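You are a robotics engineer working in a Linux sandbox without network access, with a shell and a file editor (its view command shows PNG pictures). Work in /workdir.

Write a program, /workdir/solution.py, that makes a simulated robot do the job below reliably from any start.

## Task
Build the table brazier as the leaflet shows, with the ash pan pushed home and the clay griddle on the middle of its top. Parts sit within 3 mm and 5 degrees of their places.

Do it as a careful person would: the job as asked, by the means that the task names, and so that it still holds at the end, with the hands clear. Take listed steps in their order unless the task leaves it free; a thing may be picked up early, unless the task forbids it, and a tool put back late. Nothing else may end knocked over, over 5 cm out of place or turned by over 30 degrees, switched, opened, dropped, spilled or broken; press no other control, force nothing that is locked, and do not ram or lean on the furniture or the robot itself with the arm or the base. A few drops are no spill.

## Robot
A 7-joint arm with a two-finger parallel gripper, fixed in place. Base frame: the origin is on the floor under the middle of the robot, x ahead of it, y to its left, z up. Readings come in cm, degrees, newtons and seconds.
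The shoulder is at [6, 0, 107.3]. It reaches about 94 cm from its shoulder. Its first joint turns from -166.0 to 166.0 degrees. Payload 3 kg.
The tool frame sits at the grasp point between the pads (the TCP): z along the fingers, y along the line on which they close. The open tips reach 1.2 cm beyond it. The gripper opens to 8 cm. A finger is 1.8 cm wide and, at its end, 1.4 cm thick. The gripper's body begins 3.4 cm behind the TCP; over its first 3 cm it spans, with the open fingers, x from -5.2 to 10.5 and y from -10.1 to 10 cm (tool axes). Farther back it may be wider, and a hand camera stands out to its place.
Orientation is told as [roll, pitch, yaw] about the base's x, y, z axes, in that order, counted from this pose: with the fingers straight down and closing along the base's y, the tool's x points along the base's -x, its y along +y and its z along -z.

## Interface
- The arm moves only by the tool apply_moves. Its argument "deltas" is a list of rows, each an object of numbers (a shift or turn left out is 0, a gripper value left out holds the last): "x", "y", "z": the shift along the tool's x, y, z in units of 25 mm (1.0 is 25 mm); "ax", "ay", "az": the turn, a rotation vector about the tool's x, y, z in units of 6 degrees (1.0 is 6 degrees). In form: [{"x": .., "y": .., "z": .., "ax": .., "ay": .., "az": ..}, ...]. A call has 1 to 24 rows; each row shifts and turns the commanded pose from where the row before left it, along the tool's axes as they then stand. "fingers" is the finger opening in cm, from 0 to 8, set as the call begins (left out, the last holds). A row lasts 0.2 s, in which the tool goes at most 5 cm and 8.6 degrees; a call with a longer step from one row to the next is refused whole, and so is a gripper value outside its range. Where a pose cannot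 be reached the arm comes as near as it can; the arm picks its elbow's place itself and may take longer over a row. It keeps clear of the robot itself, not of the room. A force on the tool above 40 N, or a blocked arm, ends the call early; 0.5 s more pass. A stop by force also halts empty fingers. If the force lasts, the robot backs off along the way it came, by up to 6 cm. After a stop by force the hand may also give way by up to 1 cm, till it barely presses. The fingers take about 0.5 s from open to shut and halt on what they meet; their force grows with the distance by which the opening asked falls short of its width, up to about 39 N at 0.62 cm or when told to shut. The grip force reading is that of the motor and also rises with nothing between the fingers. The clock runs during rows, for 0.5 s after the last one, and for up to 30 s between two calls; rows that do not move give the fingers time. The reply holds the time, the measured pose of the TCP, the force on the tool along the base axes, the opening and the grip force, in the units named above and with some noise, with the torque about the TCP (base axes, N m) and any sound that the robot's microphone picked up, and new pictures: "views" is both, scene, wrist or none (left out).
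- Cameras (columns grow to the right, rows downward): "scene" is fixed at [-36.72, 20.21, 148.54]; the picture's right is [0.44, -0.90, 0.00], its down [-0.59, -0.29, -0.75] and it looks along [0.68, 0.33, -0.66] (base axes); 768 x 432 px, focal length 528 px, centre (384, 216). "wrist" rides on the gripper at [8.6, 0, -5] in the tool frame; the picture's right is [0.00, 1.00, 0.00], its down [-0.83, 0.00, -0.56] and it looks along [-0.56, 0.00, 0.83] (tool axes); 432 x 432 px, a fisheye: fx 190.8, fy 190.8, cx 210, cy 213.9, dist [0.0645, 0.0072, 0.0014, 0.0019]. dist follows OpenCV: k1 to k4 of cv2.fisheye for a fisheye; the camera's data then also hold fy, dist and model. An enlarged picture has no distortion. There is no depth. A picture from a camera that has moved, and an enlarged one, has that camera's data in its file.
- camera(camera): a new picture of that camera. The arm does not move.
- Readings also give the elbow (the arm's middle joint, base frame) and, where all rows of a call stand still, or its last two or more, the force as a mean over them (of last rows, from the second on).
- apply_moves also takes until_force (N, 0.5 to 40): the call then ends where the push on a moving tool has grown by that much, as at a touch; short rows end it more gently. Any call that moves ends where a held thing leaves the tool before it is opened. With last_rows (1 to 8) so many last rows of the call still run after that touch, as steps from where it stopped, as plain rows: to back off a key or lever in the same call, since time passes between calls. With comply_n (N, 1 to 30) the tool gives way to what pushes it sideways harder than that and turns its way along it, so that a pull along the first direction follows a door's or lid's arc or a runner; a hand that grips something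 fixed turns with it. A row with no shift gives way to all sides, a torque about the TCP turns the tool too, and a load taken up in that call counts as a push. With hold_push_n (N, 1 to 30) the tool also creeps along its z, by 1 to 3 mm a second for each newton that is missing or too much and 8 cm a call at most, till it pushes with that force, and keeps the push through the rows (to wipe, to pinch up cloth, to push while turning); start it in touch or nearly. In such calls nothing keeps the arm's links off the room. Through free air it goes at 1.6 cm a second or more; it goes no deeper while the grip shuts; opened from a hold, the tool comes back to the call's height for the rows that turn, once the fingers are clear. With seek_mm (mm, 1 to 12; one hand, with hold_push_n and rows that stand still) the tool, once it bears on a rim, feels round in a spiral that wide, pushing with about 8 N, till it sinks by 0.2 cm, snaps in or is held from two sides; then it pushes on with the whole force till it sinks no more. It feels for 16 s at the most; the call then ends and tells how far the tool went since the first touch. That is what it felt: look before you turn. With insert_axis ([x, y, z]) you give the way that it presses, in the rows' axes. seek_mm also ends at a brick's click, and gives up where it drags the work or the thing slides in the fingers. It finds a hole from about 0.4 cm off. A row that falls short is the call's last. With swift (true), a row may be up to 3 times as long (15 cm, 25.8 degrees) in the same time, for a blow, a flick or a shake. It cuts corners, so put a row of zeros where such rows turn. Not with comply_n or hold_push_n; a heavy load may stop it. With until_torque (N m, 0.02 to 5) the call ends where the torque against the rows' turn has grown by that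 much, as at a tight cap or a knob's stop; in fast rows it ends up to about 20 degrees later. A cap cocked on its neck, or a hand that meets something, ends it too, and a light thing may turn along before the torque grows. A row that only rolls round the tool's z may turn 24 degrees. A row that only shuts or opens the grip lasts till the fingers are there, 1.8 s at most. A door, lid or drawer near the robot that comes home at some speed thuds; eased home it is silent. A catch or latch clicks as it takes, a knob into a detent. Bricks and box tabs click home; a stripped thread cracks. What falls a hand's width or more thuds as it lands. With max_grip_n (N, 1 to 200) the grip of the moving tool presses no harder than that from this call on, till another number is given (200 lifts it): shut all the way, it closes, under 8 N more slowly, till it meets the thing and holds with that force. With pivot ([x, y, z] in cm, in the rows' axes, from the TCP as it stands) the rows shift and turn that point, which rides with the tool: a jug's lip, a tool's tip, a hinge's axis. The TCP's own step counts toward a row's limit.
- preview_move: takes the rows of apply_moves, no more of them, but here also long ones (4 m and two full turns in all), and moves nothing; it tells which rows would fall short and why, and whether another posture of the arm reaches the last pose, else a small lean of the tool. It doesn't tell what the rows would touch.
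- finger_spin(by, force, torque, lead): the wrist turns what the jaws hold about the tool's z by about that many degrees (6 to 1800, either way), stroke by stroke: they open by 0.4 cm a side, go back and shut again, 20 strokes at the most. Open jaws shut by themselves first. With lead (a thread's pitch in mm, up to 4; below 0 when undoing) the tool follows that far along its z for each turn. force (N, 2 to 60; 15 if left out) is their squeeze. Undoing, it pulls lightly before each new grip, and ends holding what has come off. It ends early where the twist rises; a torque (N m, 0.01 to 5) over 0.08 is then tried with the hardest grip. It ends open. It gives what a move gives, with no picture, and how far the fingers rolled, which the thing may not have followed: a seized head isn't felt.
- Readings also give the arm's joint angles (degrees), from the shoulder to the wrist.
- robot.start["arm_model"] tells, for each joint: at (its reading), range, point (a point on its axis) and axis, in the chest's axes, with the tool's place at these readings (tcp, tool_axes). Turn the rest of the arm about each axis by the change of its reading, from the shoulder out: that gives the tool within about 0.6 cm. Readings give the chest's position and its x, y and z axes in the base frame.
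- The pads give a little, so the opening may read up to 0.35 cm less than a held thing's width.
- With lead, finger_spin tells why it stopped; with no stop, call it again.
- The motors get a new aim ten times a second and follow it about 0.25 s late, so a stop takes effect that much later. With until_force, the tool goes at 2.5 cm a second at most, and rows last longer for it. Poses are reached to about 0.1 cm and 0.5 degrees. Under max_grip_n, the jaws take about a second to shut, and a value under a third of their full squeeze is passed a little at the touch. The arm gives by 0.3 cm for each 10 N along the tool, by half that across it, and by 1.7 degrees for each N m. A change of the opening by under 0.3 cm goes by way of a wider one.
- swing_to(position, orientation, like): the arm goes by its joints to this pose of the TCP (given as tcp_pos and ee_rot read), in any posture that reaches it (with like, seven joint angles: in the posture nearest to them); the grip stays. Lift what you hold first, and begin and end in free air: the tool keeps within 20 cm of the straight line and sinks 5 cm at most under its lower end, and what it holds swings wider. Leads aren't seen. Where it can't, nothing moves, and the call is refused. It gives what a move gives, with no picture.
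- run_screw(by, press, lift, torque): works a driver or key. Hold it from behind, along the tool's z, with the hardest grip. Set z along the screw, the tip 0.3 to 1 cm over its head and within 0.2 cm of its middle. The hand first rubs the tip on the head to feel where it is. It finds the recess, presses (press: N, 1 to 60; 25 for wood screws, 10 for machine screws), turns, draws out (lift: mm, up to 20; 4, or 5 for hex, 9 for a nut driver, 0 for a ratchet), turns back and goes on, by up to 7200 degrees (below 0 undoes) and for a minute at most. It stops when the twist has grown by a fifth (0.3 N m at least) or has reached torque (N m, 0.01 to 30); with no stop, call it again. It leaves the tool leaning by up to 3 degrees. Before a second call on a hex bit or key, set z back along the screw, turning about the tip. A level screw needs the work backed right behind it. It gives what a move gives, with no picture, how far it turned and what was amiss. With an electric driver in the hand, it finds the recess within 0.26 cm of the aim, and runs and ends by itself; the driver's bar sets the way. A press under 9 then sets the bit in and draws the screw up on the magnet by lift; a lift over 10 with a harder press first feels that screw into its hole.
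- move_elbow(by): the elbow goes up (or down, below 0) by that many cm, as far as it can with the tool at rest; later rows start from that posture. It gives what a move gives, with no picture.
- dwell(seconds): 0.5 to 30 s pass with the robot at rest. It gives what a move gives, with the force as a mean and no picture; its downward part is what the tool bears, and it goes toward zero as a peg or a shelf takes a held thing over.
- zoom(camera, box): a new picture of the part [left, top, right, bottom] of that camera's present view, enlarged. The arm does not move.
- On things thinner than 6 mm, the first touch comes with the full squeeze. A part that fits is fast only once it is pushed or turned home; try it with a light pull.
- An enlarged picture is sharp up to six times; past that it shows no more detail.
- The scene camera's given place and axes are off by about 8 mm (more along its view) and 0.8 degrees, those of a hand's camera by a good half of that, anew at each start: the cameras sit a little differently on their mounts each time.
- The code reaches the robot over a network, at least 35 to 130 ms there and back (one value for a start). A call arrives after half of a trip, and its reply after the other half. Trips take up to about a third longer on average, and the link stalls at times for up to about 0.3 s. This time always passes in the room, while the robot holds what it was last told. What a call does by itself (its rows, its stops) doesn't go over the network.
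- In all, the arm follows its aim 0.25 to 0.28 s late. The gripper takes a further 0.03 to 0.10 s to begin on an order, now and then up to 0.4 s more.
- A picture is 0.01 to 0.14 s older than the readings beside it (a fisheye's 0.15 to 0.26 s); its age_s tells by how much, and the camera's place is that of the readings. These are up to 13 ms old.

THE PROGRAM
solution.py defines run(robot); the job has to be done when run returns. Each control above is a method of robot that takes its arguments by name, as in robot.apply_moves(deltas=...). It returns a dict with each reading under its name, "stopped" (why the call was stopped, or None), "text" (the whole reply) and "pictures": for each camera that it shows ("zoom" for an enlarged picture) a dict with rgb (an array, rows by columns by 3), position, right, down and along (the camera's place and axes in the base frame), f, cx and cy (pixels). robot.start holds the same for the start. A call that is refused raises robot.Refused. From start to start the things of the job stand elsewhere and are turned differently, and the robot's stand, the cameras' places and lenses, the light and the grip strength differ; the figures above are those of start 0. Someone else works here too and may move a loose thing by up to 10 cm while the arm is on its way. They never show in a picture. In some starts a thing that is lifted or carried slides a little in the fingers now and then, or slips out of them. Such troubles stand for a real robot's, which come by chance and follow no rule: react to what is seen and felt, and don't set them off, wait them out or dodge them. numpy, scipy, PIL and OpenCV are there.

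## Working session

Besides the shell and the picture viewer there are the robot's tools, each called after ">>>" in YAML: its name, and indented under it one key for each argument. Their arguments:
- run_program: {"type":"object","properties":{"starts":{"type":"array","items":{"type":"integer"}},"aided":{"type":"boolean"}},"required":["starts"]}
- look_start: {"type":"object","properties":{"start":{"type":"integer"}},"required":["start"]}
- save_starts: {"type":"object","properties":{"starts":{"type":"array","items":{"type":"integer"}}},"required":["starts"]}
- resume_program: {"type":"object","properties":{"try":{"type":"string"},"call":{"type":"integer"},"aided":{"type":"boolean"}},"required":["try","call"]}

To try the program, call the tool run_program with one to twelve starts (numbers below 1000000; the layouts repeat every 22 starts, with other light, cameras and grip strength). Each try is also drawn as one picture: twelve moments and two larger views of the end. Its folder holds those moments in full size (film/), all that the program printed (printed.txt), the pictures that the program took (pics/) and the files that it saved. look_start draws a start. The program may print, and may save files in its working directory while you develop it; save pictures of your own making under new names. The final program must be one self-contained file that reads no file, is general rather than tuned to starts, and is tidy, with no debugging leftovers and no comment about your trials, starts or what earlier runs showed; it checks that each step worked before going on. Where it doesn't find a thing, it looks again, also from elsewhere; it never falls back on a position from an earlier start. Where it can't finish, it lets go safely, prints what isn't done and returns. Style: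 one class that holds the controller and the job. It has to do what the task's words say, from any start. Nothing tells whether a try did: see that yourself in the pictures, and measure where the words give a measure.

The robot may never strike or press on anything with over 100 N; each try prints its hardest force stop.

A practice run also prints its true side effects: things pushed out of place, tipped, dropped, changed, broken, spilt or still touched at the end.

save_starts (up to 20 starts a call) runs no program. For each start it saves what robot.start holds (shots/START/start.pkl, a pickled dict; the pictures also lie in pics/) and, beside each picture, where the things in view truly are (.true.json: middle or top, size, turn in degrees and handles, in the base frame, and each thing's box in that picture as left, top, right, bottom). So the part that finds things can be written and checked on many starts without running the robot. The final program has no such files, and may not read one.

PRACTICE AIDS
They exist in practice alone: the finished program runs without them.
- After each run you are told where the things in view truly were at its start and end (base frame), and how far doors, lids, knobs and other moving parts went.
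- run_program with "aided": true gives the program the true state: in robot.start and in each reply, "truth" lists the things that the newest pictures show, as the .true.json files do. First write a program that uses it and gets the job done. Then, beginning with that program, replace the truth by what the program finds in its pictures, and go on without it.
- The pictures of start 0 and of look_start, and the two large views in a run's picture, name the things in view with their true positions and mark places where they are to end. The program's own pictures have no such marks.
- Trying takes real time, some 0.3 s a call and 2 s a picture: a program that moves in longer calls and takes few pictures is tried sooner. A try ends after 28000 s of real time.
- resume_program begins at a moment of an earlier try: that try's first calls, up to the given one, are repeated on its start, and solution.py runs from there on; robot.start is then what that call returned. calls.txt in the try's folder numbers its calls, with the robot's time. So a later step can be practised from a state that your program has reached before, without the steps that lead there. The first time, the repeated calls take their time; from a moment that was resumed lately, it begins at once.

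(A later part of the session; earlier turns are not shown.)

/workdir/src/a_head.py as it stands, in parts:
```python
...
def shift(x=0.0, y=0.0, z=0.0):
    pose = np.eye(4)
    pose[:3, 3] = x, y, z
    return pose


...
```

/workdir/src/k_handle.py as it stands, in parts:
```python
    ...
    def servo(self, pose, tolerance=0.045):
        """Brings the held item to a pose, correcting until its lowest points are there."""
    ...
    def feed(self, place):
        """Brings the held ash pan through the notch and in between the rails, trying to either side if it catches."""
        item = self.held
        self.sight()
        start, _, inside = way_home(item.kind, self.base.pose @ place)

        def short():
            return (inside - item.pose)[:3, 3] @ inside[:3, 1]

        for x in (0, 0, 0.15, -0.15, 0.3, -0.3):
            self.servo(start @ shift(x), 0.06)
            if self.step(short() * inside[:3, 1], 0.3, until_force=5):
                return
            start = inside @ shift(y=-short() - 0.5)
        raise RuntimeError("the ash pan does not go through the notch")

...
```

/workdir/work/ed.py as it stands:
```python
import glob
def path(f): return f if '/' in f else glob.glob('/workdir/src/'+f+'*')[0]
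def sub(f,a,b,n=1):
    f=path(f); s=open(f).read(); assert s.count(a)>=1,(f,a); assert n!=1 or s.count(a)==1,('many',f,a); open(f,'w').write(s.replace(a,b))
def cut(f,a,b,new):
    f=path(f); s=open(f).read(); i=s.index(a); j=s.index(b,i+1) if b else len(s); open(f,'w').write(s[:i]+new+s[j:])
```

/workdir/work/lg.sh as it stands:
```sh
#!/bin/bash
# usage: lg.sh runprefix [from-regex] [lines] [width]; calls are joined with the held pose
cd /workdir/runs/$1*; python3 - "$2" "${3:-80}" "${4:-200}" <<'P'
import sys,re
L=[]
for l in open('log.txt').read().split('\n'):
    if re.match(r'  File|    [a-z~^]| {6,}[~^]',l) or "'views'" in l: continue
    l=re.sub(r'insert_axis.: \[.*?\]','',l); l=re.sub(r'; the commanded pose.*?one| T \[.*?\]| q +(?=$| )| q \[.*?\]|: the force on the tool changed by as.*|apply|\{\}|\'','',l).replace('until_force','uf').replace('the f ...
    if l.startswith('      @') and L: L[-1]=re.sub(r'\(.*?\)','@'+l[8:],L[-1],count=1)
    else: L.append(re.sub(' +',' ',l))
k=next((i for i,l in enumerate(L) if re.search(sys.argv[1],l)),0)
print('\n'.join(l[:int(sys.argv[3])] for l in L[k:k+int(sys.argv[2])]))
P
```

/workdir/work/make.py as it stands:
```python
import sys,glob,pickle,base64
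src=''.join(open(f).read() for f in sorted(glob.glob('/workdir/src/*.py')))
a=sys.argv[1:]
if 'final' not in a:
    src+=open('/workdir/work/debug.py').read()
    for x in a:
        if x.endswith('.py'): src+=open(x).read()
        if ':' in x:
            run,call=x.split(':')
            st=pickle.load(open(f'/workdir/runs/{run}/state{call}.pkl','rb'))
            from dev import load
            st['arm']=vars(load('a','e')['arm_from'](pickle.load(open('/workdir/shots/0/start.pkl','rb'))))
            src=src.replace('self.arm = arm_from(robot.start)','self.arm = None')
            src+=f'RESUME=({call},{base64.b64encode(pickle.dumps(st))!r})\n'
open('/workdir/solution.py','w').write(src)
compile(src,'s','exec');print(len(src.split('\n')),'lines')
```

View /workdir/runs/091_start636/film.png

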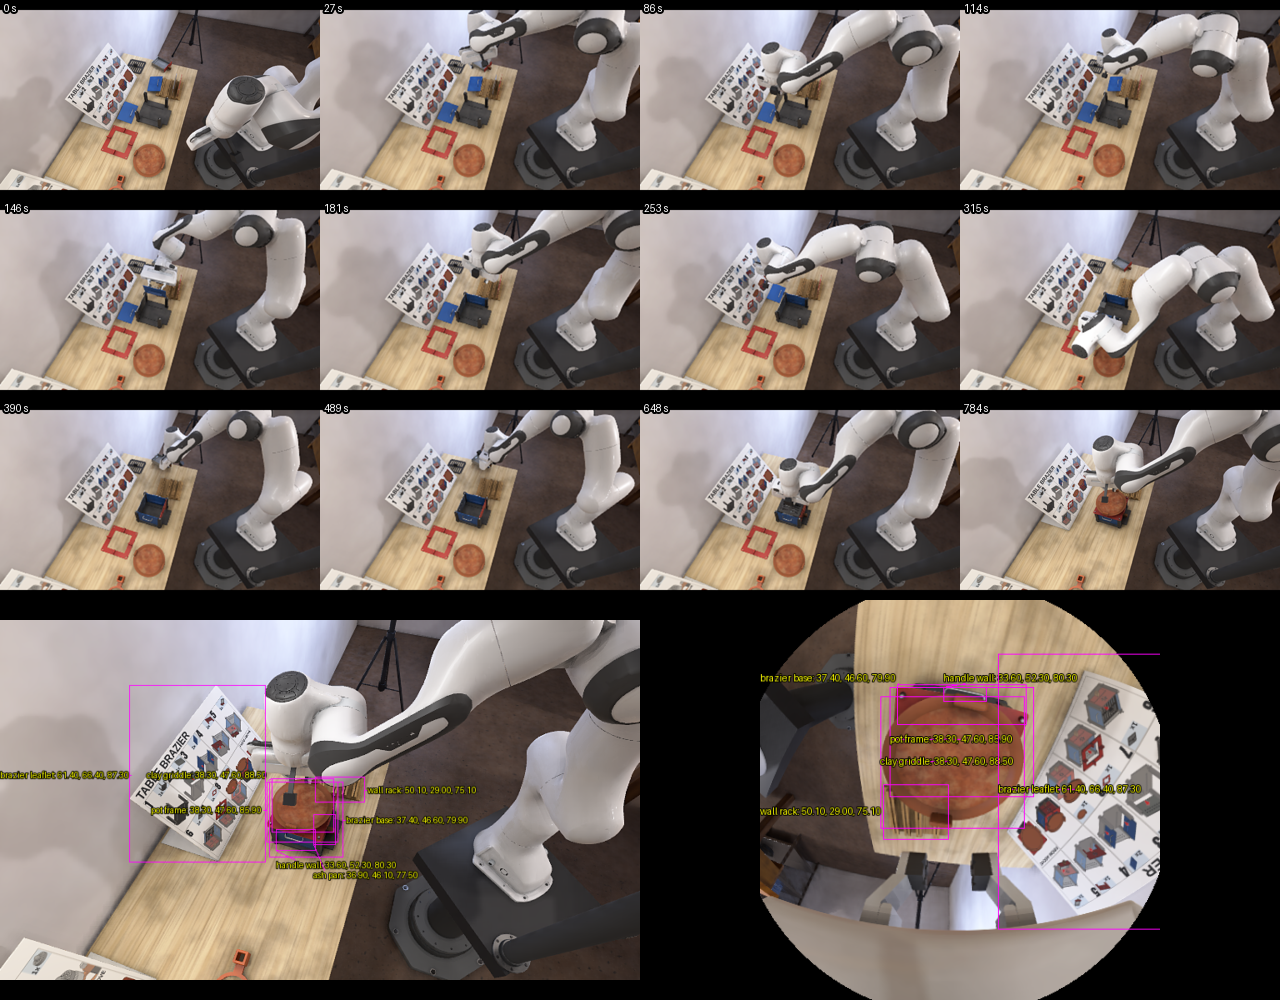

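```bash
cd /workdir/work && ./lg.sh 091_start639 'INSTALL pot' 125 175 | cut -c1-175
```

```text
INSTALL pot frame call 228 cpu 106
ROUND call 228
 #229 t483.2 10 (-25.05 14.79 13.84 | -0.4 9.9 -0.5) F [-0.2, -0.1, -0.2] w 2.98 0.1 
REMEASURE pot frame True (-27.79 14.73 0.05 | -0.0 0.0 0.4) change (-0.10 0.10 -0.01 | -0.0 0.0 -0.0) d038_re_pot_frame
TAKE pot frame (-0.00 -6.50 1.65 | 0.0 -0.0 -0.0) open 4.16 scoop 0 short 0.0
 #232 t487.6 4 {fingers: 4.16} (-27.98 8.32 7.77 | 0.4 0.1 0.3) F [-0.2, 0.3, -1.1] w 4.16 0.0
REMEASURE pot frame True (-27.79 14.74 0.03 | -0.0 0.0 0.4) change (0.00 0.01 -0.01 | -0.0 0.0 -0.0) d039_re_pot_frame
 #235 t490.7 3 {uf: 6} (-27.87 8.20 4.15 | 0.0 -0.3 0.3) F [-0.3, 0.1, -0.3] w 4.16 0.0
 #236 t492.7 7 {uf: 5} (-27.68 8.30 1.57 | -0.1 -0.3 0.3) F [-0.3, -0.7, -0.2] w 4.16 0.0 
 #237 t494.3 4 {fingers: 0.0} (-27.68 8.25 1.59 | 0.0 -0.3 0.3) F [-0.03, -0.19, 0.85] w 2.4 44.3
 #238 t496.1 6 {uf: 15} @(-27.78 14.70 3.00 | -0.3 0.2 0.3) F [-0.2, 0.5, -3.5] w 2.4 43.8
 #239 t497.2 3 (-27.71 8.28 4.57 | -0.3 -0.2 0.3) F [0.0, -0.04, -3.96] w 2.4 43.9
SIGHT pot frame base (0.00 -0.00 0.00 | 0.0 0.0 -0.0) item (-27.82 14.70 2.99 | -0.3 0.1 0.4) from grip (0.11 -0.01 -0.10 | -0.0 0.2 -0.1) [0.93/309] d040_sight_pot_frame
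 #241 t503.0 20 (0.10 -6.41 14.60 | 0.0 -0.1 -0.0) F [-1.1, 0.1, -3.7] w 2.4 44.0 
 BASE (-0.05 0.06 0.00 | -0.0 0.0 -0.1) 0.59/1016
SIGHT pot frame base (-0.05 0.06 0.00 | -0.0 0.0 -0.1) item (0.08 -0.02 13.08 | 0.1 0.2 0.1) from grip (0.10 -0.02 -0.09 | -0.0 0.3 0.0) [0.92/309, 0.96/314, 0.85/236] d041_si
 #245 t510.6 2 {uf: 6} @(0.08 -0.03 12.30 | 0.1 0.2 0.1) F [-0.3, -0.1, -4.3] w 2.4 44.3
 #246 t511.4 1 {uf: 6} @(0.08 -0.04 12.31 | 0.1 0.2 0.1) F [-0.2, 0.2, -4.8] w 2.4 44.2
 #247 t512.1 1 {uf: 6} @(0.01 -0.00 12.28 | 0.1 0.2 0.1) F [-0.1, 0.1, -4.0] w 2.4 43.8
 #248 t515.3 13 {uf: 3} @(-0.05 -0.08 11.51 | 0.0 0.2 0.1) F [0.5, -0.2, -3.7] w 2.4 43.8 STOP 13
 #249 t516.1 1 @(-0.16 -0.08 12.38 | 0.1 0.2 0.1) F [-0.2, 0.3, -3.1] w 2.4 44.2
 BASE (0.01 -0.03 -0.00 | -0.0 -0.0 0.0) 0.60/976
SIGHT pot frame base (0.01 -0.03 -0.00 | -0.0 -0.0 0.0) item (-0.07 -0.05 12.31 | 0.1 0.3 -0.0) from grip (0.10 -0.02 -0.08 | -0.1 0.4 0.1) [0.93/310, 0.92/315, 0.87/236] d042
 #253 t523.5 1 {uf: 6} @(-0.02 0.02 12.24 | 0.0 0.3 -0.0) F [-0.2, 0.3, -3.6] w 2.4 44.2
 #254 t525.6 13 {uf: 3} @(-0.03 0.08 11.79 | 0.0 0.3 -0.0) F [0.0, -0.3, -4.2] w 2.4 43.4 STOP 7
 #255 t526.3 1 @(-0.04 0.04 12.58 | 0.0 0.3 -0.0) F [-0.7, 0.5, -3.6] w 2.4 43.7
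 #256 t527.1 1 {uf: 6} @(0.07 -0.04 12.34 | 0.1 0.3 -0.0) F [-0.3, -0.4, -3.6] w 2.4 43.9
 #257 t527.9 1 {uf: 6} @(0.15 0.02 12.29 | 0.0 0.3 -0.0) F [0.5, -0.3, -4.5] w 2.4 43.8
 #258 t530.4 14 {uf: 3} @(0.19 0.02 11.84 | 0.1 0.2 -0.0) F [-1.1, 0.3, -3.6] w 2.4 43.3 STOP 10
 #259 t531.2 1 @(0.17 -0.03 12.63 | 0.0 0.3 -0.0) F [-0.9, -0.9, -4.4] w 2.4 43.5
 BASE (-0.01 0.02 0.00 | -0.0 0.0 -0.0) 0.57/1046
SIGHT pot frame base (-0.01 0.02 0.00 | -0.0 0.0 -0.0) item (0.19 -0.03 12.66 | 0.0 0.2 -0.0) from grip (0.10 -0.02 -0.09 | 0.0 0.2 0.1) [0.86/311, 0.90/315, 0.83/236] d043_si
 #263 t538.5 1 {uf: 6} @(0.05 0.17 12.36 | 0.0 0.2 -0.0) F [1.5, 0.0, -3.3] w 2.4 43.7
 #264 t539.2 1 {uf: 6} @(0.16 0.08 12.30 | 0.0 0.2 -0.0) F [0.2, -0.7, -3.9] w 2.4 43.8
 #265 t540.0 1 {uf: 6} @(0.01 0.04 12.26 | 0.0 0.2 -0.0) F [-0.1, 0.3, -4.5] w 2.4 44.1
 #266 t540.8 1 {uf: 6} @(0.12 0.20 12.32 | -0.1 0.2 -0.0) F [-0.1, 0.3, -4.6] w 2.4 44.1
 #267 t541.5 1 {uf: 6} @(0.08 0.10 12.34 | 0.0 0.2 -0.0) F [-0.7, -0.4, -4.6] w 2.4 44.6
 #268 t543.7 14 {uf: 3} @(-0.01 0.07 11.76 | -0.1 0.2 -0.0) F [0.6, -0.2, -3.3] w 2.4 43.4 STOP 8
 #269 t544.4 1 @(0.04 0.04 12.53 | 0.0 0.2 -0.0) F [0.0, 0.6, -4.3] w 2.4 43.7
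 #270 t545.2 1 {uf: 6} @(-0.07 0.12 12.42 | 0.0 0.2 -0.0) F [0.8, 0.5, -3.5] w 2.4 44.4
 #271 t547.5 15 {uf: 3} @(-0.11 0.13 11.87 | 0.0 0.2 -0.0) F [-0.2, 0.1, -3.9] w 2.4 43.8 STOP 9
 #272 t548.2 1 @(0.00 0.15 12.65 | -0.1 0.2 -0.0) F [-0.1, -0.6, -4.2] w 2.4 44.3
 #273 t549.0 1 {uf: 6} @(-0.12 0.11 12.33 | 0.0 0.2 -0.0) F [-0.5, 0.3, -4.0] w 2.4 43.6
 #274 t549.8 1 {uf: 6} @(-0.21 0.04 12.19 | 0.0 0.2 -0.0) F [-0.4, 0.8, -3.7] w 2.4 44.1
 #275 t550.6 1 {uf: 6} @(-0.11 -0.01 12.28 | 0.0 0.2 -0.0) F [0.4, 0.0, -4.0] w 2.4 43.9
 #276 t553.0 13 {uf: 3} @(-0.06 0.01 11.76 | -0.1 0.2 -0.0) F [0.8, -0.6, -4.2] w 2.4 43.7 STOP 9
 #277 t553.7 1 @(-0.08 0.00 12.60 | -0.1 0.2 -0.0) F [0.6, 0.4, -4.4] w 2.4 44.1
 BASE (0.01 -0.01 0.01 | -0.0 0.0 -0.0) 0.61/962
SIGHT pot frame base (0.01 -0.01 0.01 | -0.0 0.0 -0.0) item (-0.05 0.01 12.61 | 0.1 0.1 -0.1) from grip (0.10 -0.02 -0.07 | -0.0 0.2 0.1) [0.91/312, 0.93/317, 0.84/236] d044_s
 #281 t560.6 1 {uf: 6} @(-0.04 -0.08 12.36 | 0.1 0.1 -0.1) F [0.3, -0.6, -4.3] w 2.4 43.3
 #282 t562.9 14 {uf: 3} @(-0.05 -0.11 11.83 | 0.1 0.1 -0.1) F [0.2, 0.3, -3.2] w 2.4 44.3 STOP 9
 #283 t563.7 1 @(-0.12 -0.17 12.57 | -0.0 0.1 -0.1) F [-0.2, -0.4, -4.2] w 2.4 44.0
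 #284 t564.5 1 {uf: 6} @(0.03 -0.00 12.39 | 0.1 0.1 -0.1) F [0.2, -0.6, -4.0] w 2.4 43.9
 #285 t565.2 1 {uf: 6} @(0.11 -0.08 12.35 | 0.1 0.1 -0.1) F [0.2, 0.7, -4.0] w 2.4 43.8
 #286 t567.8 14 {uf: 3} @(0.11 -0.11 11.64 | 0.1 0.1 -0.1) F [0.4, 1.0, -4.4] w 2.4 43.7 STOP 10
 #287 t568.7 1 @(0.05 -0.23 12.39 | 0.1 0.1 -0.1) F [-0.8, -0.4, -4.1] w 2.4 43.8
 #288 t569.5 1 {uf: 6} @(0.23 -0.00 12.37 | 0.1 0.1 -0.1) F [-1.0, 0.1, -3.2] w 2.4 43.3
 #289 t571.8 15 {uf: 3} @(0.23 0.10 11.88 | 0.1 0.1 -0.1) F [-0.4, 0.0, -3.8] w 2.4 43.8 STOP 9
 #290 t572.5 1 @(0.26 0.06 12.62 | -0.0 0.1 -0.1) F [-0.5, 0.2, -3.5] w 2.4 44.2
 BASE (-0.02 -0.04 -0.00 | -0.0 0.0 -0.0) 0.57/1060
SIGHT pot frame base (-0.02 -0.04 -0.00 | -0.0 0.0 -0.0) item (0.25 0.11 12.69 | 0.1 0.0 -0.1) from grip (0.11 -0.02 -0.07 | -0.0 0.1 0.2) [0.90/312, 0.87/317, 0.76/236] d045_
 #294 t579.9 2 {uf: 6} @(0.21 0.24 12.33 | 0.1 0.0 -0.1) F [0.3, 0.2, -4.4] w 2.4 43.8
 #295 t580.6 1 {uf: 6} @(0.12 0.30 12.32 | 0.2 0.0 -0.1) F [-0.1, -0.3, -3.9] w 2.4 44.6
 #296 t581.4 1 {uf: 6} @(0.12 0.29 12.31 | 0.2 0.0 -0.1) F [0.3, -0.1, -3.6] w 2.4 44.3
 #297 t582.2 1 {uf: 6} @(0.18 0.14 12.28 | 0.2 0.0 -0.1) F [-0.3, -0.1, -3.4] w 2.4 44.3
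 #298 t583.0 1 {uf: 6} @(0.15 0.27 12.35 | 0.1 0.0 -0.1) F [0.6, -0.1, -3.6] w 2.4 43.6
 #299 t585.2 14 {uf: 3} @(0.14 0.15 11.91 | 0.2 0.0 -0.1) F [0.4, -0.4, -3.7] w 2.4 44.5 STOP 8
 #300 t585.9 1 @(0.18 0.18 12.67 | 0.1 0.0 -0.1) F [0.5, -1.0, -3.5] w 2.4 43.7
 #301 t586.9 2 {uf: 6} @(-0.14 0.26 12.30 | 0.2 0.0 -0.1) F [-0.5, 0.8, -3.2] w 2.4 44.0
 #302 t589.0 14 {uf: 3} @(-0.16 0.29 11.93 | 0.2 0.0 -0.1) F [-0.3, 0.2, -3.7] w 2.4 44.0 STOP 8
 #303 t589.8 1 @(-0.19 0.23 12.70 | 0.1 0.0 -0.1) F [0.5, 0.4, -4.8] w 2.4 44.3
 #304 t590.7 2 {uf: 6} @(-0.31 0.02 12.42 | 0.2 0.0 -0.1) F [0.6, -0.7, -4.3] w 2.4 43.7
 #305 t592.9 15 {uf: 3} @(-0.25 -0.01 11.96 | 0.2 0.0 -0.1) F [0.2, -0.4, -3.0] w 2.4 43.7 STOP 8
 #306 t593.7 1 @(-0.32 0.10 12.71 | 0.1 0.0 -0.1) F [-0.4, -0.5, -4.0] w 2.4 44.4
 BASE (0.04 0.00 -0.01 | -0.0 0.0 0.2) 0.50/948
SIGHT pot frame base (0.04 0.00 -0.01 | -0.0 0.0 0.2) item (-0.34 0.02 12.67 | 0.1 0.2 -0.3) from grip (0.09 -0.02 -0.05 | -0.1 0.3 0.2) [0.89/313, 0.90/318, 0.83/236] d046_si
 #310 t600.4 2 {uf: 6} @(-0.10 -0.32 12.35 | 0.1 0.2 -0.3) F [0.4, -0.1, -3.5] w 2.4 44.0
 #311 t601.2 1 {uf: 6} @(-0.03 -0.24 12.29 | 0.0 0.2 -0.3) F [0.2, 0.2, -3.4] w 2.4 44.0
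 #312 t602.0 1 {uf: 6} @(-0.15 -0.19 12.29 | 0.1 0.2 -0.3) F [-0.8, 0.9, -3.1] w 2.4 43.5
 #313 t603.9 13 {uf: 3} @(-0.11 -0.21 11.90 | 0.1 0.2 -0.3) F [0.0, 1.1, -3.3] w 2.4 43.7 STOP 7
 #314 t604.7 1 @(-0.21 -0.23 12.66 | 0.0 0.2 -0.3) F [0.7, -0.3, -3.9] w 2.4 44.0
 #315 t605.7 2 {uf: 6} @(0.17 -0.23 12.34 | 0.1 0.2 -0.3) F [-0.3, 0.1, -4.2] w 2.4 43.9
 #316 t607.9 14 {uf: 3} @(0.20 -0.34 11.90 | 0.1 0.2 -0.3) F [-0.5, -0.1, -0.8] w 2.4 43.8 STOP 8
 #317 t608.7 1 @(0.24 -0.28 12.69 | 0.0 0.2 -0.3) F [-0.3, -0.2, -4.8] w 2.4 44.0
RAISE in enter the pot frame does not go in
PRINT the pot frame does not go in
 #318 t609.5 1 {uf: 15} @(0.24 -0.26 12.70 | 0.1 0.2 -0.3) F [0.02, -0.17, -3.67] w 2.4 43.5
 #319 t614.0 19 (-27.59 8.40 5.64 | 0.2 -0.1 0.2) F [0.9, -0.9, -4.3] w 2.4 43.7 
 #320 t614.8 1 {uf: 6} @(-27.74 14.66 3.99 | 0.1 -0.1 0.0) F [0.0, -1.0, -3.5] w 2.4 43.8
 #321 t615.6 1 {uf: 6} @(-27.68 14.73 4.08 | 0.1 -0.1 0.0) F [-0.1, -0.5, -3.2] w 2.4 44.2
 #322 t619.5 15 {uf: 4} @(-27.75 14.76 -0.00 | 0.1 -0.0 0.0) F [-0.1, -1.5, -1.7] w 2.4 44.0 STOP 15
 #323 t620.9 3 {fingers: 4.16} (-27.66 8.37 1.61 | 0.1 -0.3 0.2) F [-0.3, -0.1, -0.44] w 4.2 0.2
 #324 t623.7 5 {uf: 10} (-27.61 8.36 7.34 | 0.2 -0.3 0.2) F [0.2, 0.2, -0.2] w 4.2 0.0
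 #325 t625.9 5 {uf: 10, fingers: 5.7} (-27.72 8.33 11.28 | 0.2 -0.3 0.2) F [0.6, 0.4, -0.2] w 5.71 0.0
AGAIN call 325
 #326 t629.2 13 (-27.63 18.96 23.39 | 0.0 19.7 90.3) F [1.0, 0.0, 0.1] w 5.71 0.1 
 #327 t630.3 move_0 {by: 1.01} (-27.70 18.98 23.39 | 0.0 19.9 90.2) F [0.6, 0.7, 0.2] w 5.71 0.0 
 #329 t634.1 11 (-31.49 13.40 23.30 | 0.3 -5.0 19.9) F [-0.2, 0.1, 0.8] w 5.71 0.1 
 #331 t639.3 19 (-24.06 13.47 23.32 | 0.2 -4.6 160.2) F [0.4, -0.5, 1.0] w 5.71 0.0 
 BASE (0.06 -0.06 -0.00 | 0.0 0.0 -0.2) 0.79/1071
REMEASURE griddle True (-20.52 -6.42 0.06 | 0.0 -0.0 19.8) change (-0.03 0.03 -0.00 | 0.0 -0.0 -0.3) d047_re_griddle
FOUND pot frame 0.93 (-27.80 14.76 0.05 | 0.0 -0.0 0.3) fallen False placed False d048_again
ROUND call 332
 #333 t650.4 22 (-28.97 14.93 14.13 | -0.1 -4.8 -0.0) F [-0.1, 0.3, -0.6] w 5.71 0.1 
REMEASURE pot frame True (-27.82 14.79 0.05 | 0.0 0.0 0.3) change (-0.03 0.03 -0.01 | 0.0 0.0 0.1) d049_re_pot_frame
TAKE pot frame (-6.50 0.00 1.65 | 0.0 -0.0 90.0) open 4.16 scoop 0 short 0.0
 #336 t656.2 13 {fingers: 4.16} (-34.26 14.71 7.70 | -0.1 -0.3 90.3) F [0.3, 0.3, -0.4] w 4.17 0.2 
REMEASURE pot frame True (-27.83 14.79 0.03 | 0.0 0.0 0.3) change (-0.00 0.00 -0.01 | -0.0 0.0 -0.0) d050_re_pot_frame
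 #339 t659.2 3 {uf: 6} (-34.53 14.94 4.21 | -0.2 -0.2 90.4) F [-0.3, -0.2, 0.4] w 4.17 0.1
 #340 t661.2 7 {uf: 5} (-34.37 14.74 1.64 | -0.1 -0.3 90.4) F [-0.8, 0.4, 0.4] w 4.17 0.0 
 #341 t662.8 4 {fingers: 0.0} (-34.35 14.79 1.65 | 0.1 -0.0 90.4) F [-0.34, -0.43, 0.5] w 2.37 44.2
 #342 t664.7 7 {uf: 15} @(-27.76 14.81 3.07 | 0.2 0.2 0.4) F [0.0, 0.0, -3.7] w 2.36 43.9 
 #343 t665.9 3 (-34.34 14.79 4.68 | 0.2 -0.1 90.4) F [0.1, 0.29, -3.76] w 2.36 44.1
SIGHT pot frame base (0.00 0.00 0.00 | 0.0 0.0 0.0) item (-27.78 14.83 3.05 | 0.2 0.1 0.2) from grip (-0.08 -0.02 -0.01 | 0.1 -0.1 0.2) [0.95/300] d051_sight_pot_frame
 #345 t671.7 20 (-6.65 -0.06 14.72 | -0.2 0.3 90.0) F [-0.8, -0.4, -4.4] w 2.36 43.7 
 BASE (-0.04 0.07 -0.00 | -0.0 0.0 0.2) 0.62/944
SIGHT pot frame base (-0.04 0.07 -0.00 | -0.0 0.0 0.2) item (-0.01 -0.13 13.13 | -0.3 -0.3 -0.4) from grip (-0.08 -0.05 0.00 | 0.1 -0.1 0.3) [0.90/300, 0.89/320, 0.80/357] d05
 #349 t678.4 3 {uf: 6} @(-0.02 -0.05 12.36 | 0.1 -0.1 0.1) F [-0.2, 1.4, -4.1] w 2.36 43.8
 #350 t679.1 1 {uf: 6} @(-0.02 -0.04 12.38 | 0.1 -0.1 0.1) F [0.1, 0.7, -3.8] w 2.36 44.2
 #351 t683.0 15 {uf: 3} @(0.07 0.00 11.26 | 0.1 -0.1 0.1) F [0.3, 0.5, -4.5] w 2.36 44.3 STOP 15
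 #352 t684.6 9 {uf: 4} @(0.02 0.01 10.95 | 0.1 -0.2 0.1) F [0.0, -0.6, -3.3] w 2.36 44.4 STOP 6
 #353 t686.0 3 {fingers: 4.16} (-6.57 -0.02 12.57 | 0.0 -0.1 90.3) F [-0.06, -0.22, -0.19] w 4.17 0.1
 #354 t688.9 5 {uf: 10} (-6.57 -0.04 18.46 | 0.0 -0.1 90.3) F [0.7, 0.1, 0.0] w 4.17 0.0
ROUND call 354
 #355 t690.5 4 (-0.04 -4.45 24.20 | 0.0 -20.3 88.6) F [0.6, -0.2, -1.1] w 4.17 0.0
```

```bash
cd /workdir/work && ./lg.sh 091_start636 'INSTALL ash' 62 175
```

```text
INSTALL ash pan call 167 cpu 78
ROUND call 167
 #168 t373.6 14 (39.59 7.01 14.96 | -0.1 -4.6 -25.4) F [-0.2, -0.2, 0.7] w 1.34 0.0 
REMEASURE ash pan True (39.14 2.16 0.05 | -0.0 -0.0 -18.5) change (0.03 0.05 -0.00 | 0.0 -0.0 -0.5) d028_re_ash_pan
TAKE ash pan (-0.00 -1.60 1.60 | 0.0 -0.0 90.0) open 3.3 scoop 0 short 0.0
 #171 t379.5 14 {fingers: 3.3} (38.63 0.83 7.45 | -0.3 -0.3 71.6) F [-0.8, -0.7, 0.1] w 3.34 0.1 
REMEASURE ash pan True (39.13 2.13 0.04 | -0.0 -0.0 -18.5) change (0.00 -0.04 -0.01 | 0.0 -0.0 -0.0) d029_re_ash_pan
 #174 t382.8 3 {uf: 6} (38.54 0.60 4.18 | 0.1 0.0 71.5) F [0.3, 0.5, 0.0] w 3.34 0.0
 #175 t384.9 7 {uf: 5} (38.69 0.81 1.64 | 0.1 0.0 71.5) F [0.5, 0.5, -0.2] w 3.34 0.2 
 #176 t386.5 4 {fingers: 0.0} (38.66 0.78 1.63 | 0.1 -0.1 71.5) F [-0.13, 0.31, -0.2] w 1.39 34.3
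 #177 t388.4 6 {uf: 15} @(39.16 2.16 2.98 | -0.3 0.1 -18.4) F [-0.1, -0.4, -1.6] w 1.39 33.8
 #178 t389.7 3 (38.70 0.85 4.57 | 0.1 0.2 71.5) F [-0.12, -0.03, -1.51] w 1.39 34.3
SIGHT ash pan base (0.00 0.00 0.00 | 0.0 0.0 -0.0) item (39.25 2.21 2.88 | 0.5 0.2 -18.3) from grip (0.06 -0.05 0.09 | -0.0 -0.7 -0.3) [0.90/88] d030_sight_ash_pan
 #180 t397.0 24 (1.03 -19.07 17.95 | -0.1 0.6 88.8) F [-0.1, 0.4, -2.0] w 1.39 33.7 
 #181 t399.1 7 (-0.09 -20.90 3.91 | 0.0 0.8 89.7) F [-0.2, 0.0, -1.3] w 1.38 33.5 
 BASE (0.00 -0.00 0.00 | 0.0 0.0 -0.0) 0.00/0
SIGHT ash pan base (0.00 -0.00 0.00 | 0.0 0.0 -0.0) item (-0.01 -19.51 2.22 | -2.8 0.1 -0.2) from grip (0.08 -0.04 0.05 | -0.2 1.9 -0.1) [0.85/88, 0.98/88, 0.63/87] d031_sight
 #185 t403.2 2 {uf: 6} @(0.06 -19.53 2.07 | 0.0 -0.1 0.2) F [-0.6, 0.0, -1.7] w 1.39 33.4
 #186 t405.0 24 {uf: 5} @(0.02 -18.65 2.08 | 0.0 -0.1 0.2) F [-1.1, -0.6, -1.1] w 1.38 34.0 STOP 5
 #187 t406.1 2 {uf: 6} @(-0.02 -19.08 2.03 | 0.0 -0.1 0.2) F [-0.4, 0.9, -1.4] w 1.38 33.9
 #188 t406.9 1 {uf: 6} @(0.04 -19.17 2.08 | 0.0 -0.1 0.2) F [0.6, 0.5, -1.2] w 1.38 34.3
 #189 t408.4 24 {uf: 5} @(0.03 -18.58 2.04 | 0.0 -0.1 0.2) F [-0.1, 0.1, -1.5] w 1.38 33.6 STOP 4
 #190 t409.5 2 {uf: 6} @(0.07 -19.12 2.10 | 0.0 -0.1 0.2) F [-0.2, 0.4, -1.8] w 1.38 33.8
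 #191 t410.4 1 {uf: 6} @(0.16 -19.09 2.02 | 0.0 -0.1 0.2) F [-0.7, 0.1, -2.3] w 1.38 33.6
 #192 t411.8 23 {uf: 5} @(0.16 -18.52 2.13 | 0.0 -0.1 0.2) F [0.2, 0.0, -2.0] w 1.38 34.4 STOP 4
 #193 t412.9 2 {uf: 6} @(-0.08 -19.07 2.05 | 0.0 -0.1 0.2) F [-0.2, 0.4, -1.2] w 1.38 33.7
 #194 t414.4 23 {uf: 5} @(-0.09 -18.50 2.06 | 0.0 -0.1 0.2) F [0.3, -0.4, -2.5] w 1.38 33.8 STOP 4
 #195 t415.5 2 {uf: 6} @(0.29 -19.10 2.12 | 0.0 -0.1 0.2) F [-0.2, 0.2, -2.0] w 1.38 33.8
 #196 t416.3 1 {uf: 6} @(0.26 -18.98 2.03 | -0.1 -0.1 0.2) F [-0.2, 0.1, -1.9] w 1.38 33.1
 #197 t417.8 23 {uf: 5} @(0.31 -18.47 2.04 | -0.1 -0.1 0.2) F [0.2, 0.4, -2.1] w 1.38 34.2 STOP 4
 #198 t418.8 2 {uf: 6} @(-0.31 -19.00 2.07 | 0.0 -0.1 0.2) F [-0.2, -0.7, -2.7] w 1.38 33.9
 #199 t420.4 23 {uf: 5} @(-0.25 -18.46 2.05 | 0.0 -0.1 0.2) F [0.2, 0.3, -1.5] w 1.39 33.8 STOP 4
RAISE in advance the ash pan does not go through the notch
PRINT the ash pan does not go through the notch
 #200 t426.9 24 (36.94 -3.17 13.22 | 0.3 -0.5 71.3) F [0.5, -0.1, -1.1] w 1.38 34.3 
 #201 t428.4 4 (38.70 0.52 5.70 | 0.2 -0.5 71.4) F [0.5, -0.5, -1.1] w 1.38 33.3
 #202 t429.3 1 {uf: 6} @(39.14 2.08 3.91 | -1.9 0.4 -18.5) F [0.2, 0.2, -1.8] w 1.38 34.0
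 #203 t432.5 13 {uf: 4} @(39.14 2.06 0.24 | -2.1 0.3 -18.5) F [-1.1, -0.7, -0.8] w 1.39 33.9 
 #204 t434.0 3 {fingers: 3.3} (38.67 0.79 1.93 | 0.3 0.1 71.4) F [0.09, 0.01, -0.31] w 3.29 0.0
 #205 t437.1 5 {uf: 10} (38.79 0.87 7.66 | 0.3 0.0 71.3) F [0.1, 0.3, -0.4] w 3.29 0.1
 #206 t439.3 5 {uf: 10, fingers: 4.79} (38.74 0.85 11.67 | 0.3 0.0 71.4) F [0.0, -0.5, -0.1] w 4.77 0.1
AGAIN call 206
 #207 t442.4 11 (36.62 6.94 23.38 | -0.1 -5.3 -5.6) F [0.6, 0.2, 1.0] w 4.77 0.0 
 #209 t447.8 19 (43.43 3.71 23.15 | 0.1 -5.3 134.2) F [0.4, 0.4, 0.0] w 4.77 0.0 
 BASE (-0.04 0.12 -0.00 | 0.0 -0.0 0.3) 0.69/592
REMEASURE rack True (21.48 -4.90 0.04 | -0.0 0.0 4.4) change (0.13 -0.06 -0.00 | 0.0 0.0 -0.1) d032_re_rack
REMEASURE grate True (33.80 25.10 0.04 | 0.0 0.0 91.3) change (0.07 0.06 -0.00 | 0.0 0.0 -0.0) d033_re_grate
FOUND ash pan 0.54 (39.24 1.82 0.05 | -0.0 0.0 -18.3) fallen False placed False d034_again
ROUND call 210
 #211 t462.9 22 (39.74 6.77 14.92 | -0.1 -5.1 -25.7) F [0.4, -1.3, 0.4] w 4.77 0.1 
REMEASURE ash pan True (39.22 1.80 0.05 | -0.0 0.0 -18.8) change (-0.01 -0.02 -0.00 | 0.0 -0.0 -0.5) d035_re_ash_pan
TAKE ash pan (-0.00 -1.60 1.60 | 0.0 -0.0 -90.0) open 3.3 scoop 0 short 0.0
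 #214 t474.5 24 {fingers: 3.3} (39.51 2.42 9.64 | 0.3 2.0 160.4) F [0.2, -0.5, 0.2] w 3.29 0.0 
 #215 t477.6 12 {fingers: 3.3} (38.70 0.29 7.65 | 0.1 0.2 -108.9) F [0.0, -0.2, 0.1] w 3.29 0.0 
 #216 t479.1 move_0 {by: 3.16} (38.70 0.35 7.72 | -0.1 0.2 -109.0) F [1.0, 0.7, 0.5] w 3.29 0.1 
REMEASURE ash pan True (39.20 1.82 0.05 | -0.0 0.0 -18.8) change (-0.03 0.02 -0.00 | 0.0 -0.0 0.0) d036_re_ash_pan
 #219 t482.5 3 {uf: 6} (38.65 0.38 4.10 | -0.0 0.1 -109.0) F [0.2, 0.7, 0.0] w 3.29 0.0
 #220 t484.7 7 {uf: 5} (38.70 0.38 1.65 | -0.1 0.2 -109.0) F [0.0, 0.8, -0.2] w 3.29 0.1 
 #221 t486.4 4 {fingers: 0.0} (38.70 0.37 1.65 | -0.1 0.2 -108.5) F [-0.34, 0.04, 0.31] w 1.36 34.4
 #222 t488.7 7 {uf: 15} @(39.19 1.87 3.01 | -0.2 0.0 -18.5) F [-0.6, -0.3, -1.8] w 1.36 34.2 
 #223 t490.0 3 (38.65 0.42 4.65 | -0.1 -0.0 -108.5) F [0.12, 0.04, -1.55] w 1.36 34.1
SIGHT ash pan base (0.00 0.00 0.00 | 0.0 0.0 -0.0) item (39.13 1.85 3.00 | -0.5 -0.2 -18.7) from grip (-0.02 -0.02 0.03 | -0.3 -0.5 0.2) [0.90/141] d037_sight_ash_pan
```

```bash
cd /workdir/work && cat > p2.py <<'E'
from ed import *
sub('k','''between the rails, trying to either side if it catches."""''','''between the rails, trying lower and aside if it catches."""''')
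sub('k','''        for x in (0, 0, 0.15, -0.15, 0.3, -0.3):
            self.servo(start @ shift(x), 0.06)''','''        for x, z in (0, 0), (0, 0), (0, -0.28), (0.15, 0), (-0.15, 0), (0.3, -0.15), (-0.3, -0.15):
            self.servo(start @ shift(x, 0, z), 0.06)''')
E
python3 p2.py && cat xone.py && python3 make.py 091_start636:167 xone.py; awk 'length>120' ../src/*.py
```

```text
def EXPERIMENT(b):
    _print('installed', b.install(*STEPS[len(b.done)]))
2372 lines
```

>>> resume_program:
  try: "091_start636"
  call: 167

```text
start 636: the program ran to its end; ended at 444 s after 36 calls; force stops 0; side effects: none; picture: runs/092_start636/film.png
truly, at the start (base frame, cm): pierced wall middle [48.3, 26.9, 79.3], turned -40.0 degrees; handle wall middle [57.8, 36.3, 75.8], turned -34.0 degrees; handle wall middle [45.7, 60.5, 75.5], turned -42.0 degrees; draught wall middle [46.1, 24.4, 79.3], turned -40.0 degrees; ash pan middle [71.6, 23.4, 75.7], turned -63.0 degrees; fire grate middle [80.1, 41.6, 75.5], turned 47.0 degrees; pot frame middle [31.1, 71.1, 75.0], turned -45.0 degrees; clay griddle middle [14.5, 60.7, 75.5], turned 39.0 degrees
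truly, at the end (base frame, cm): pierced wall middle [42.9, 52.0, 80.3], turned -45.0 degrees; handle wall middle [43.0, 42.6, 80.3], turned -135.0 degrees; handle wall middle [33.4, 52.2, 80.3], turned 45.0 degrees; draught wall middle [33.6, 42.7, 80.3], turned -45.0 degrees; ash pan middle [36.7, 46.0, 77.5], turned -45.0 degrees; fire grate middle [80.1, 41.6, 75.5], turned 47.0 degrees; pot frame middle [31.1, 71.1, 75.0], turned -45.0 degrees; clay griddle middle [14.5, 60.7, 75.5], turned 39.0 degrees; brazier base middle [37.2, 46.4, 79.9], turned -45.0 degrees; wall rack middle [50.1, 29.0, 75.1], turned -41.0 degrees; brazier leaflet middle [61.4, 66.4, 87.3], turned -45.0 degrees
installed True
calls 203 t 443.8 real 51 cpu 7
```

```bash
cd /workdir/work && ./lg.sh 092_start636 'SIGHT ash pan base \(0.00 -0' 22 175; ./lg.sh 092_start636 'TAKE' 40 150 | tail -28
```

```text
SIGHT ash pan base (0.00 -0.00 0.00 | -0.0 0.0 -0.0) item (39.22 2.22 3.00 | 0.9 -0.0 -18.2) from grip (0.09 -0.05 0.00 | -0.1 -0.9 -0.2) [0.88/88] d003_sight_ash_pan
 #181 t397.2 24 (0.99 -19.11 17.87 | 0.0 0.6 88.6) F [0.0, 0.5, -2.4] w 1.38 34.4 
 #182 t399.3 7 (-0.08 -20.74 3.82 | 0.1 0.7 89.6) F [0.1, -1.1, -2.2] w 1.37 33.7 
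 BASE (0.00 -0.00 0.00 | -0.0 0.0 -0.0) 0.00/0
SIGHT ash pan base (0.00 -0.00 0.00 | -0.0 0.0 -0.0) item (0.00 -19.34 2.23 | -1.2 0.1 -0.3) from grip (0.11 -0.04 -0.01 | -0.1 0.3 -0.0) [0.91/88, 0.89/88, 0.61/87] d004_sigh
 #186 t403.1 1 {uf: 6} @(0.01 -19.54 2.09 | 0.0 0.0 0.2) F [0.0, -0.1, -1.5] w 1.37 34.3
 #187 t408.6 24 {uf: 5} (-0.05 -14.04 3.54 | 0.0 -0.4 90.0) F [-0.2, -0.1, -1.6] w 1.37 33.9 
 #188 t409.5 1 {uf: 5} @(-0.00 -12.34 2.03 | 0.0 0.0 0.1) F [0.2, 0.1, -1.1] w 1.37 34.0
 #189 t411.2 8 {uf: 4} @(-0.10 -12.36 1.76 | 0.1 0.0 0.2) F [-1.0, 0.1, 0.6] w 1.37 34.1 STOP 5
 #190 t412.9 3 {fingers: 3.3} (-0.13 -13.80 3.34 | 0.0 -0.5 90.1) F [-0.05, 0.46, 0.07] w 3.25 0.0
 #191 t415.9 5 {uf: 10} (-0.01 -13.89 9.21 | 0.0 -0.6 90.1) F [0.8, 0.1, 0.1] w 3.25 0.1
ROUND call 191
 #192 t420.1 16 (-2.47 -7.96 16.29 | 0.0 10.0 -167.6) F [0.0, -0.5, -0.3] w 3.25 0.0 
 BASE (0.00 0.03 -0.02 | -0.0 0.0 0.1) 0.70/1137
REMEASURE ash pan True (-0.15 -12.43 1.72 | 0.5 -0.1 0.2) change (-0.15 -0.23 -0.08 | 0.5 -0.1 0.2) d005_re_ash_pan
 #195 t425.1 14 {fingers: 0.0} (-0.16 -17.26 7.31 | 15.7 14.4 -86.1) F [-0.2, -0.3, -0.3] w 0.0 26.3 
 #196 t427.0 4 {uf: 6} (-0.47 -17.35 4.42 | 15.1 14.2 -86.2) F [1.0, 0.0, 0.8] w 0.0 26.2
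 #197 t431.7 20 {uf: 6} (-0.40 -11.30 4.32 | 15.1 14.2 -86.2) F [-0.8, 0.5, 1.2] w 0.0 26.3 
 #198 t434.9 17 {uf: 4} (-0.43 -10.59 4.25 | 15.1 14.2 -86.2) F [0.1, 0.1, -0.6] w 0.0 26.7 STOP 13
 #199 t436.0 2 (-0.32 -12.53 5.31 | 15.1 14.3 -86.2) F [0.6, -0.3, -0.4] w 0.0 26.9
ROUND call 199
 #200 t441.8 24 (0.00 -3.65 16.57 | -2.7 -4.3 112.6) F [-0.1, 0.2, -1.1] w 0.0 25.8 
 #178 t388.7 7 {uf: 15} @(39.16 2.14 3.05 | -0.1 -0.1 -18.3) F [0.9, 0.4, -0.9] w 1.38 33.8 
 #179 t390.0 3 (38.69 0.84 4.56 | -0.1 -0.1 71.6) F [0.15, -0.14, -1.6] w 1.38 34.2
SIGHT ash pan base (0.00 -0.00 0.00 | -0.0 0.0 -0.0) item (39.22 2.22 3.00 | 0.9 -0.0 -18.2) from grip (0.09 -0.05 0.00 | -0.1 -0.9 -0.2) [0.88/88] d0
 #181 t397.2 24 (0.99 -19.11 17.87 | 0.0 0.6 88.6) F [0.0, 0.5, -2.4] w 1.38 34.4 
 #182 t399.3 7 (-0.08 -20.74 3.82 | 0.1 0.7 89.6) F [0.1, -1.1, -2.2] w 1.37 33.7 
 BASE (0.00 -0.00 0.00 | -0.0 0.0 -0.0) 0.00/0
SIGHT ash pan base (0.00 -0.00 0.00 | -0.0 0.0 -0.0) item (0.00 -19.34 2.23 | -1.2 0.1 -0.3) from grip (0.11 -0.04 -0.01 | -0.1 0.3 -0.0) [0.91/88, 0.
 #186 t403.1 1 {uf: 6} @(0.01 -19.54 2.09 | 0.0 0.0 0.2) F [0.0, -0.1, -1.5] w 1.37 34.3
 #187 t408.6 24 {uf: 5} (-0.05 -14.04 3.54 | 0.0 -0.4 90.0) F [-0.2, -0.1, -1.6] w 1.37 33.9 
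 #188 t409.5 1 {uf: 5} @(-0.00 -12.34 2.03 | 0.0 0.0 0.1) F [0.2, 0.1, -1.1] w 1.37 34.0
 #189 t411.2 8 {uf: 4} @(-0.10 -12.36 1.76 | 0.1 0.0 0.2) F [-1.0, 0.1, 0.6] w 1.37 34.1 STOP 5
 #190 t412.9 3 {fingers: 3.3} (-0.13 -13.80 3.34 | 0.0 -0.5 90.1) F [-0.05, 0.46, 0.07] w 3.25 0.0
 #191 t415.9 5 {uf: 10} (-0.01 -13.89 9.21 | 0.0 -0.6 90.1) F [0.8, 0.1, 0.1] w 3.25 0.1
ROUND call 191
 #192 t420.1 16 (-2.47 -7.96 16.29 | 0.0 10.0 -167.6) F [0.0, -0.5, -0.3] w 3.25 0.0 
 BASE (0.00 0.03 -0.02 | -0.0 0.0 0.1) 0.70/1137
REMEASURE ash pan True (-0.15 -12.43 1.72 | 0.5 -0.1 0.2) change (-0.15 -0.23 -0.08 | 0.5 -0.1 0.2) d005_re_ash_pan
 #195 t425.1 14 {fingers: 0.0} (-0.16 -17.26 7.31 | 15.7 14.4 -86.1) F [-0.2, -0.3, -0.3] w 0.0 26.3 
 #196 t427.0 4 {uf: 6} (-0.47 -17.35 4.42 | 15.1 14.2 -86.2) F [1.0, 0.0, 0.8] w 0.0 26.2
 #197 t431.7 20 {uf: 6} (-0.40 -11.30 4.32 | 15.1 14.2 -86.2) F [-0.8, 0.5, 1.2] w 0.0 26.3 
 #198 t434.9 17 {uf: 4} (-0.43 -10.59 4.25 | 15.1 14.2 -86.2) F [0.1, 0.1, -0.6] w 0.0 26.7 STOP 13
 #199 t436.0 2 (-0.32 -12.53 5.31 | 15.1 14.3 -86.2) F [0.6, -0.3, -0.4] w 0.0 26.9
ROUND call 199
 #200 t441.8 24 (0.00 -3.65 16.57 | -2.7 -4.3 112.6) F [-0.1, 0.2, -1.1] w 0.0 25.8 
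 #201 t442.9 2 (0.03 -3.00 16.46 | -0.1 -4.8 101.0) F [0.5, 0.3, 0.4] w 0.0 26.3
 BASE (0.01 -0.03 0.02 | -0.0 0.0 -0.0) 0.79/804
REMEASURE ash pan True (-0.13 -6.68 1.83 | 0.2 0.2 0.2) change (-0.13 0.02 0.03 | 0.2 0.2 0.2) d006_re_ash_pan
```

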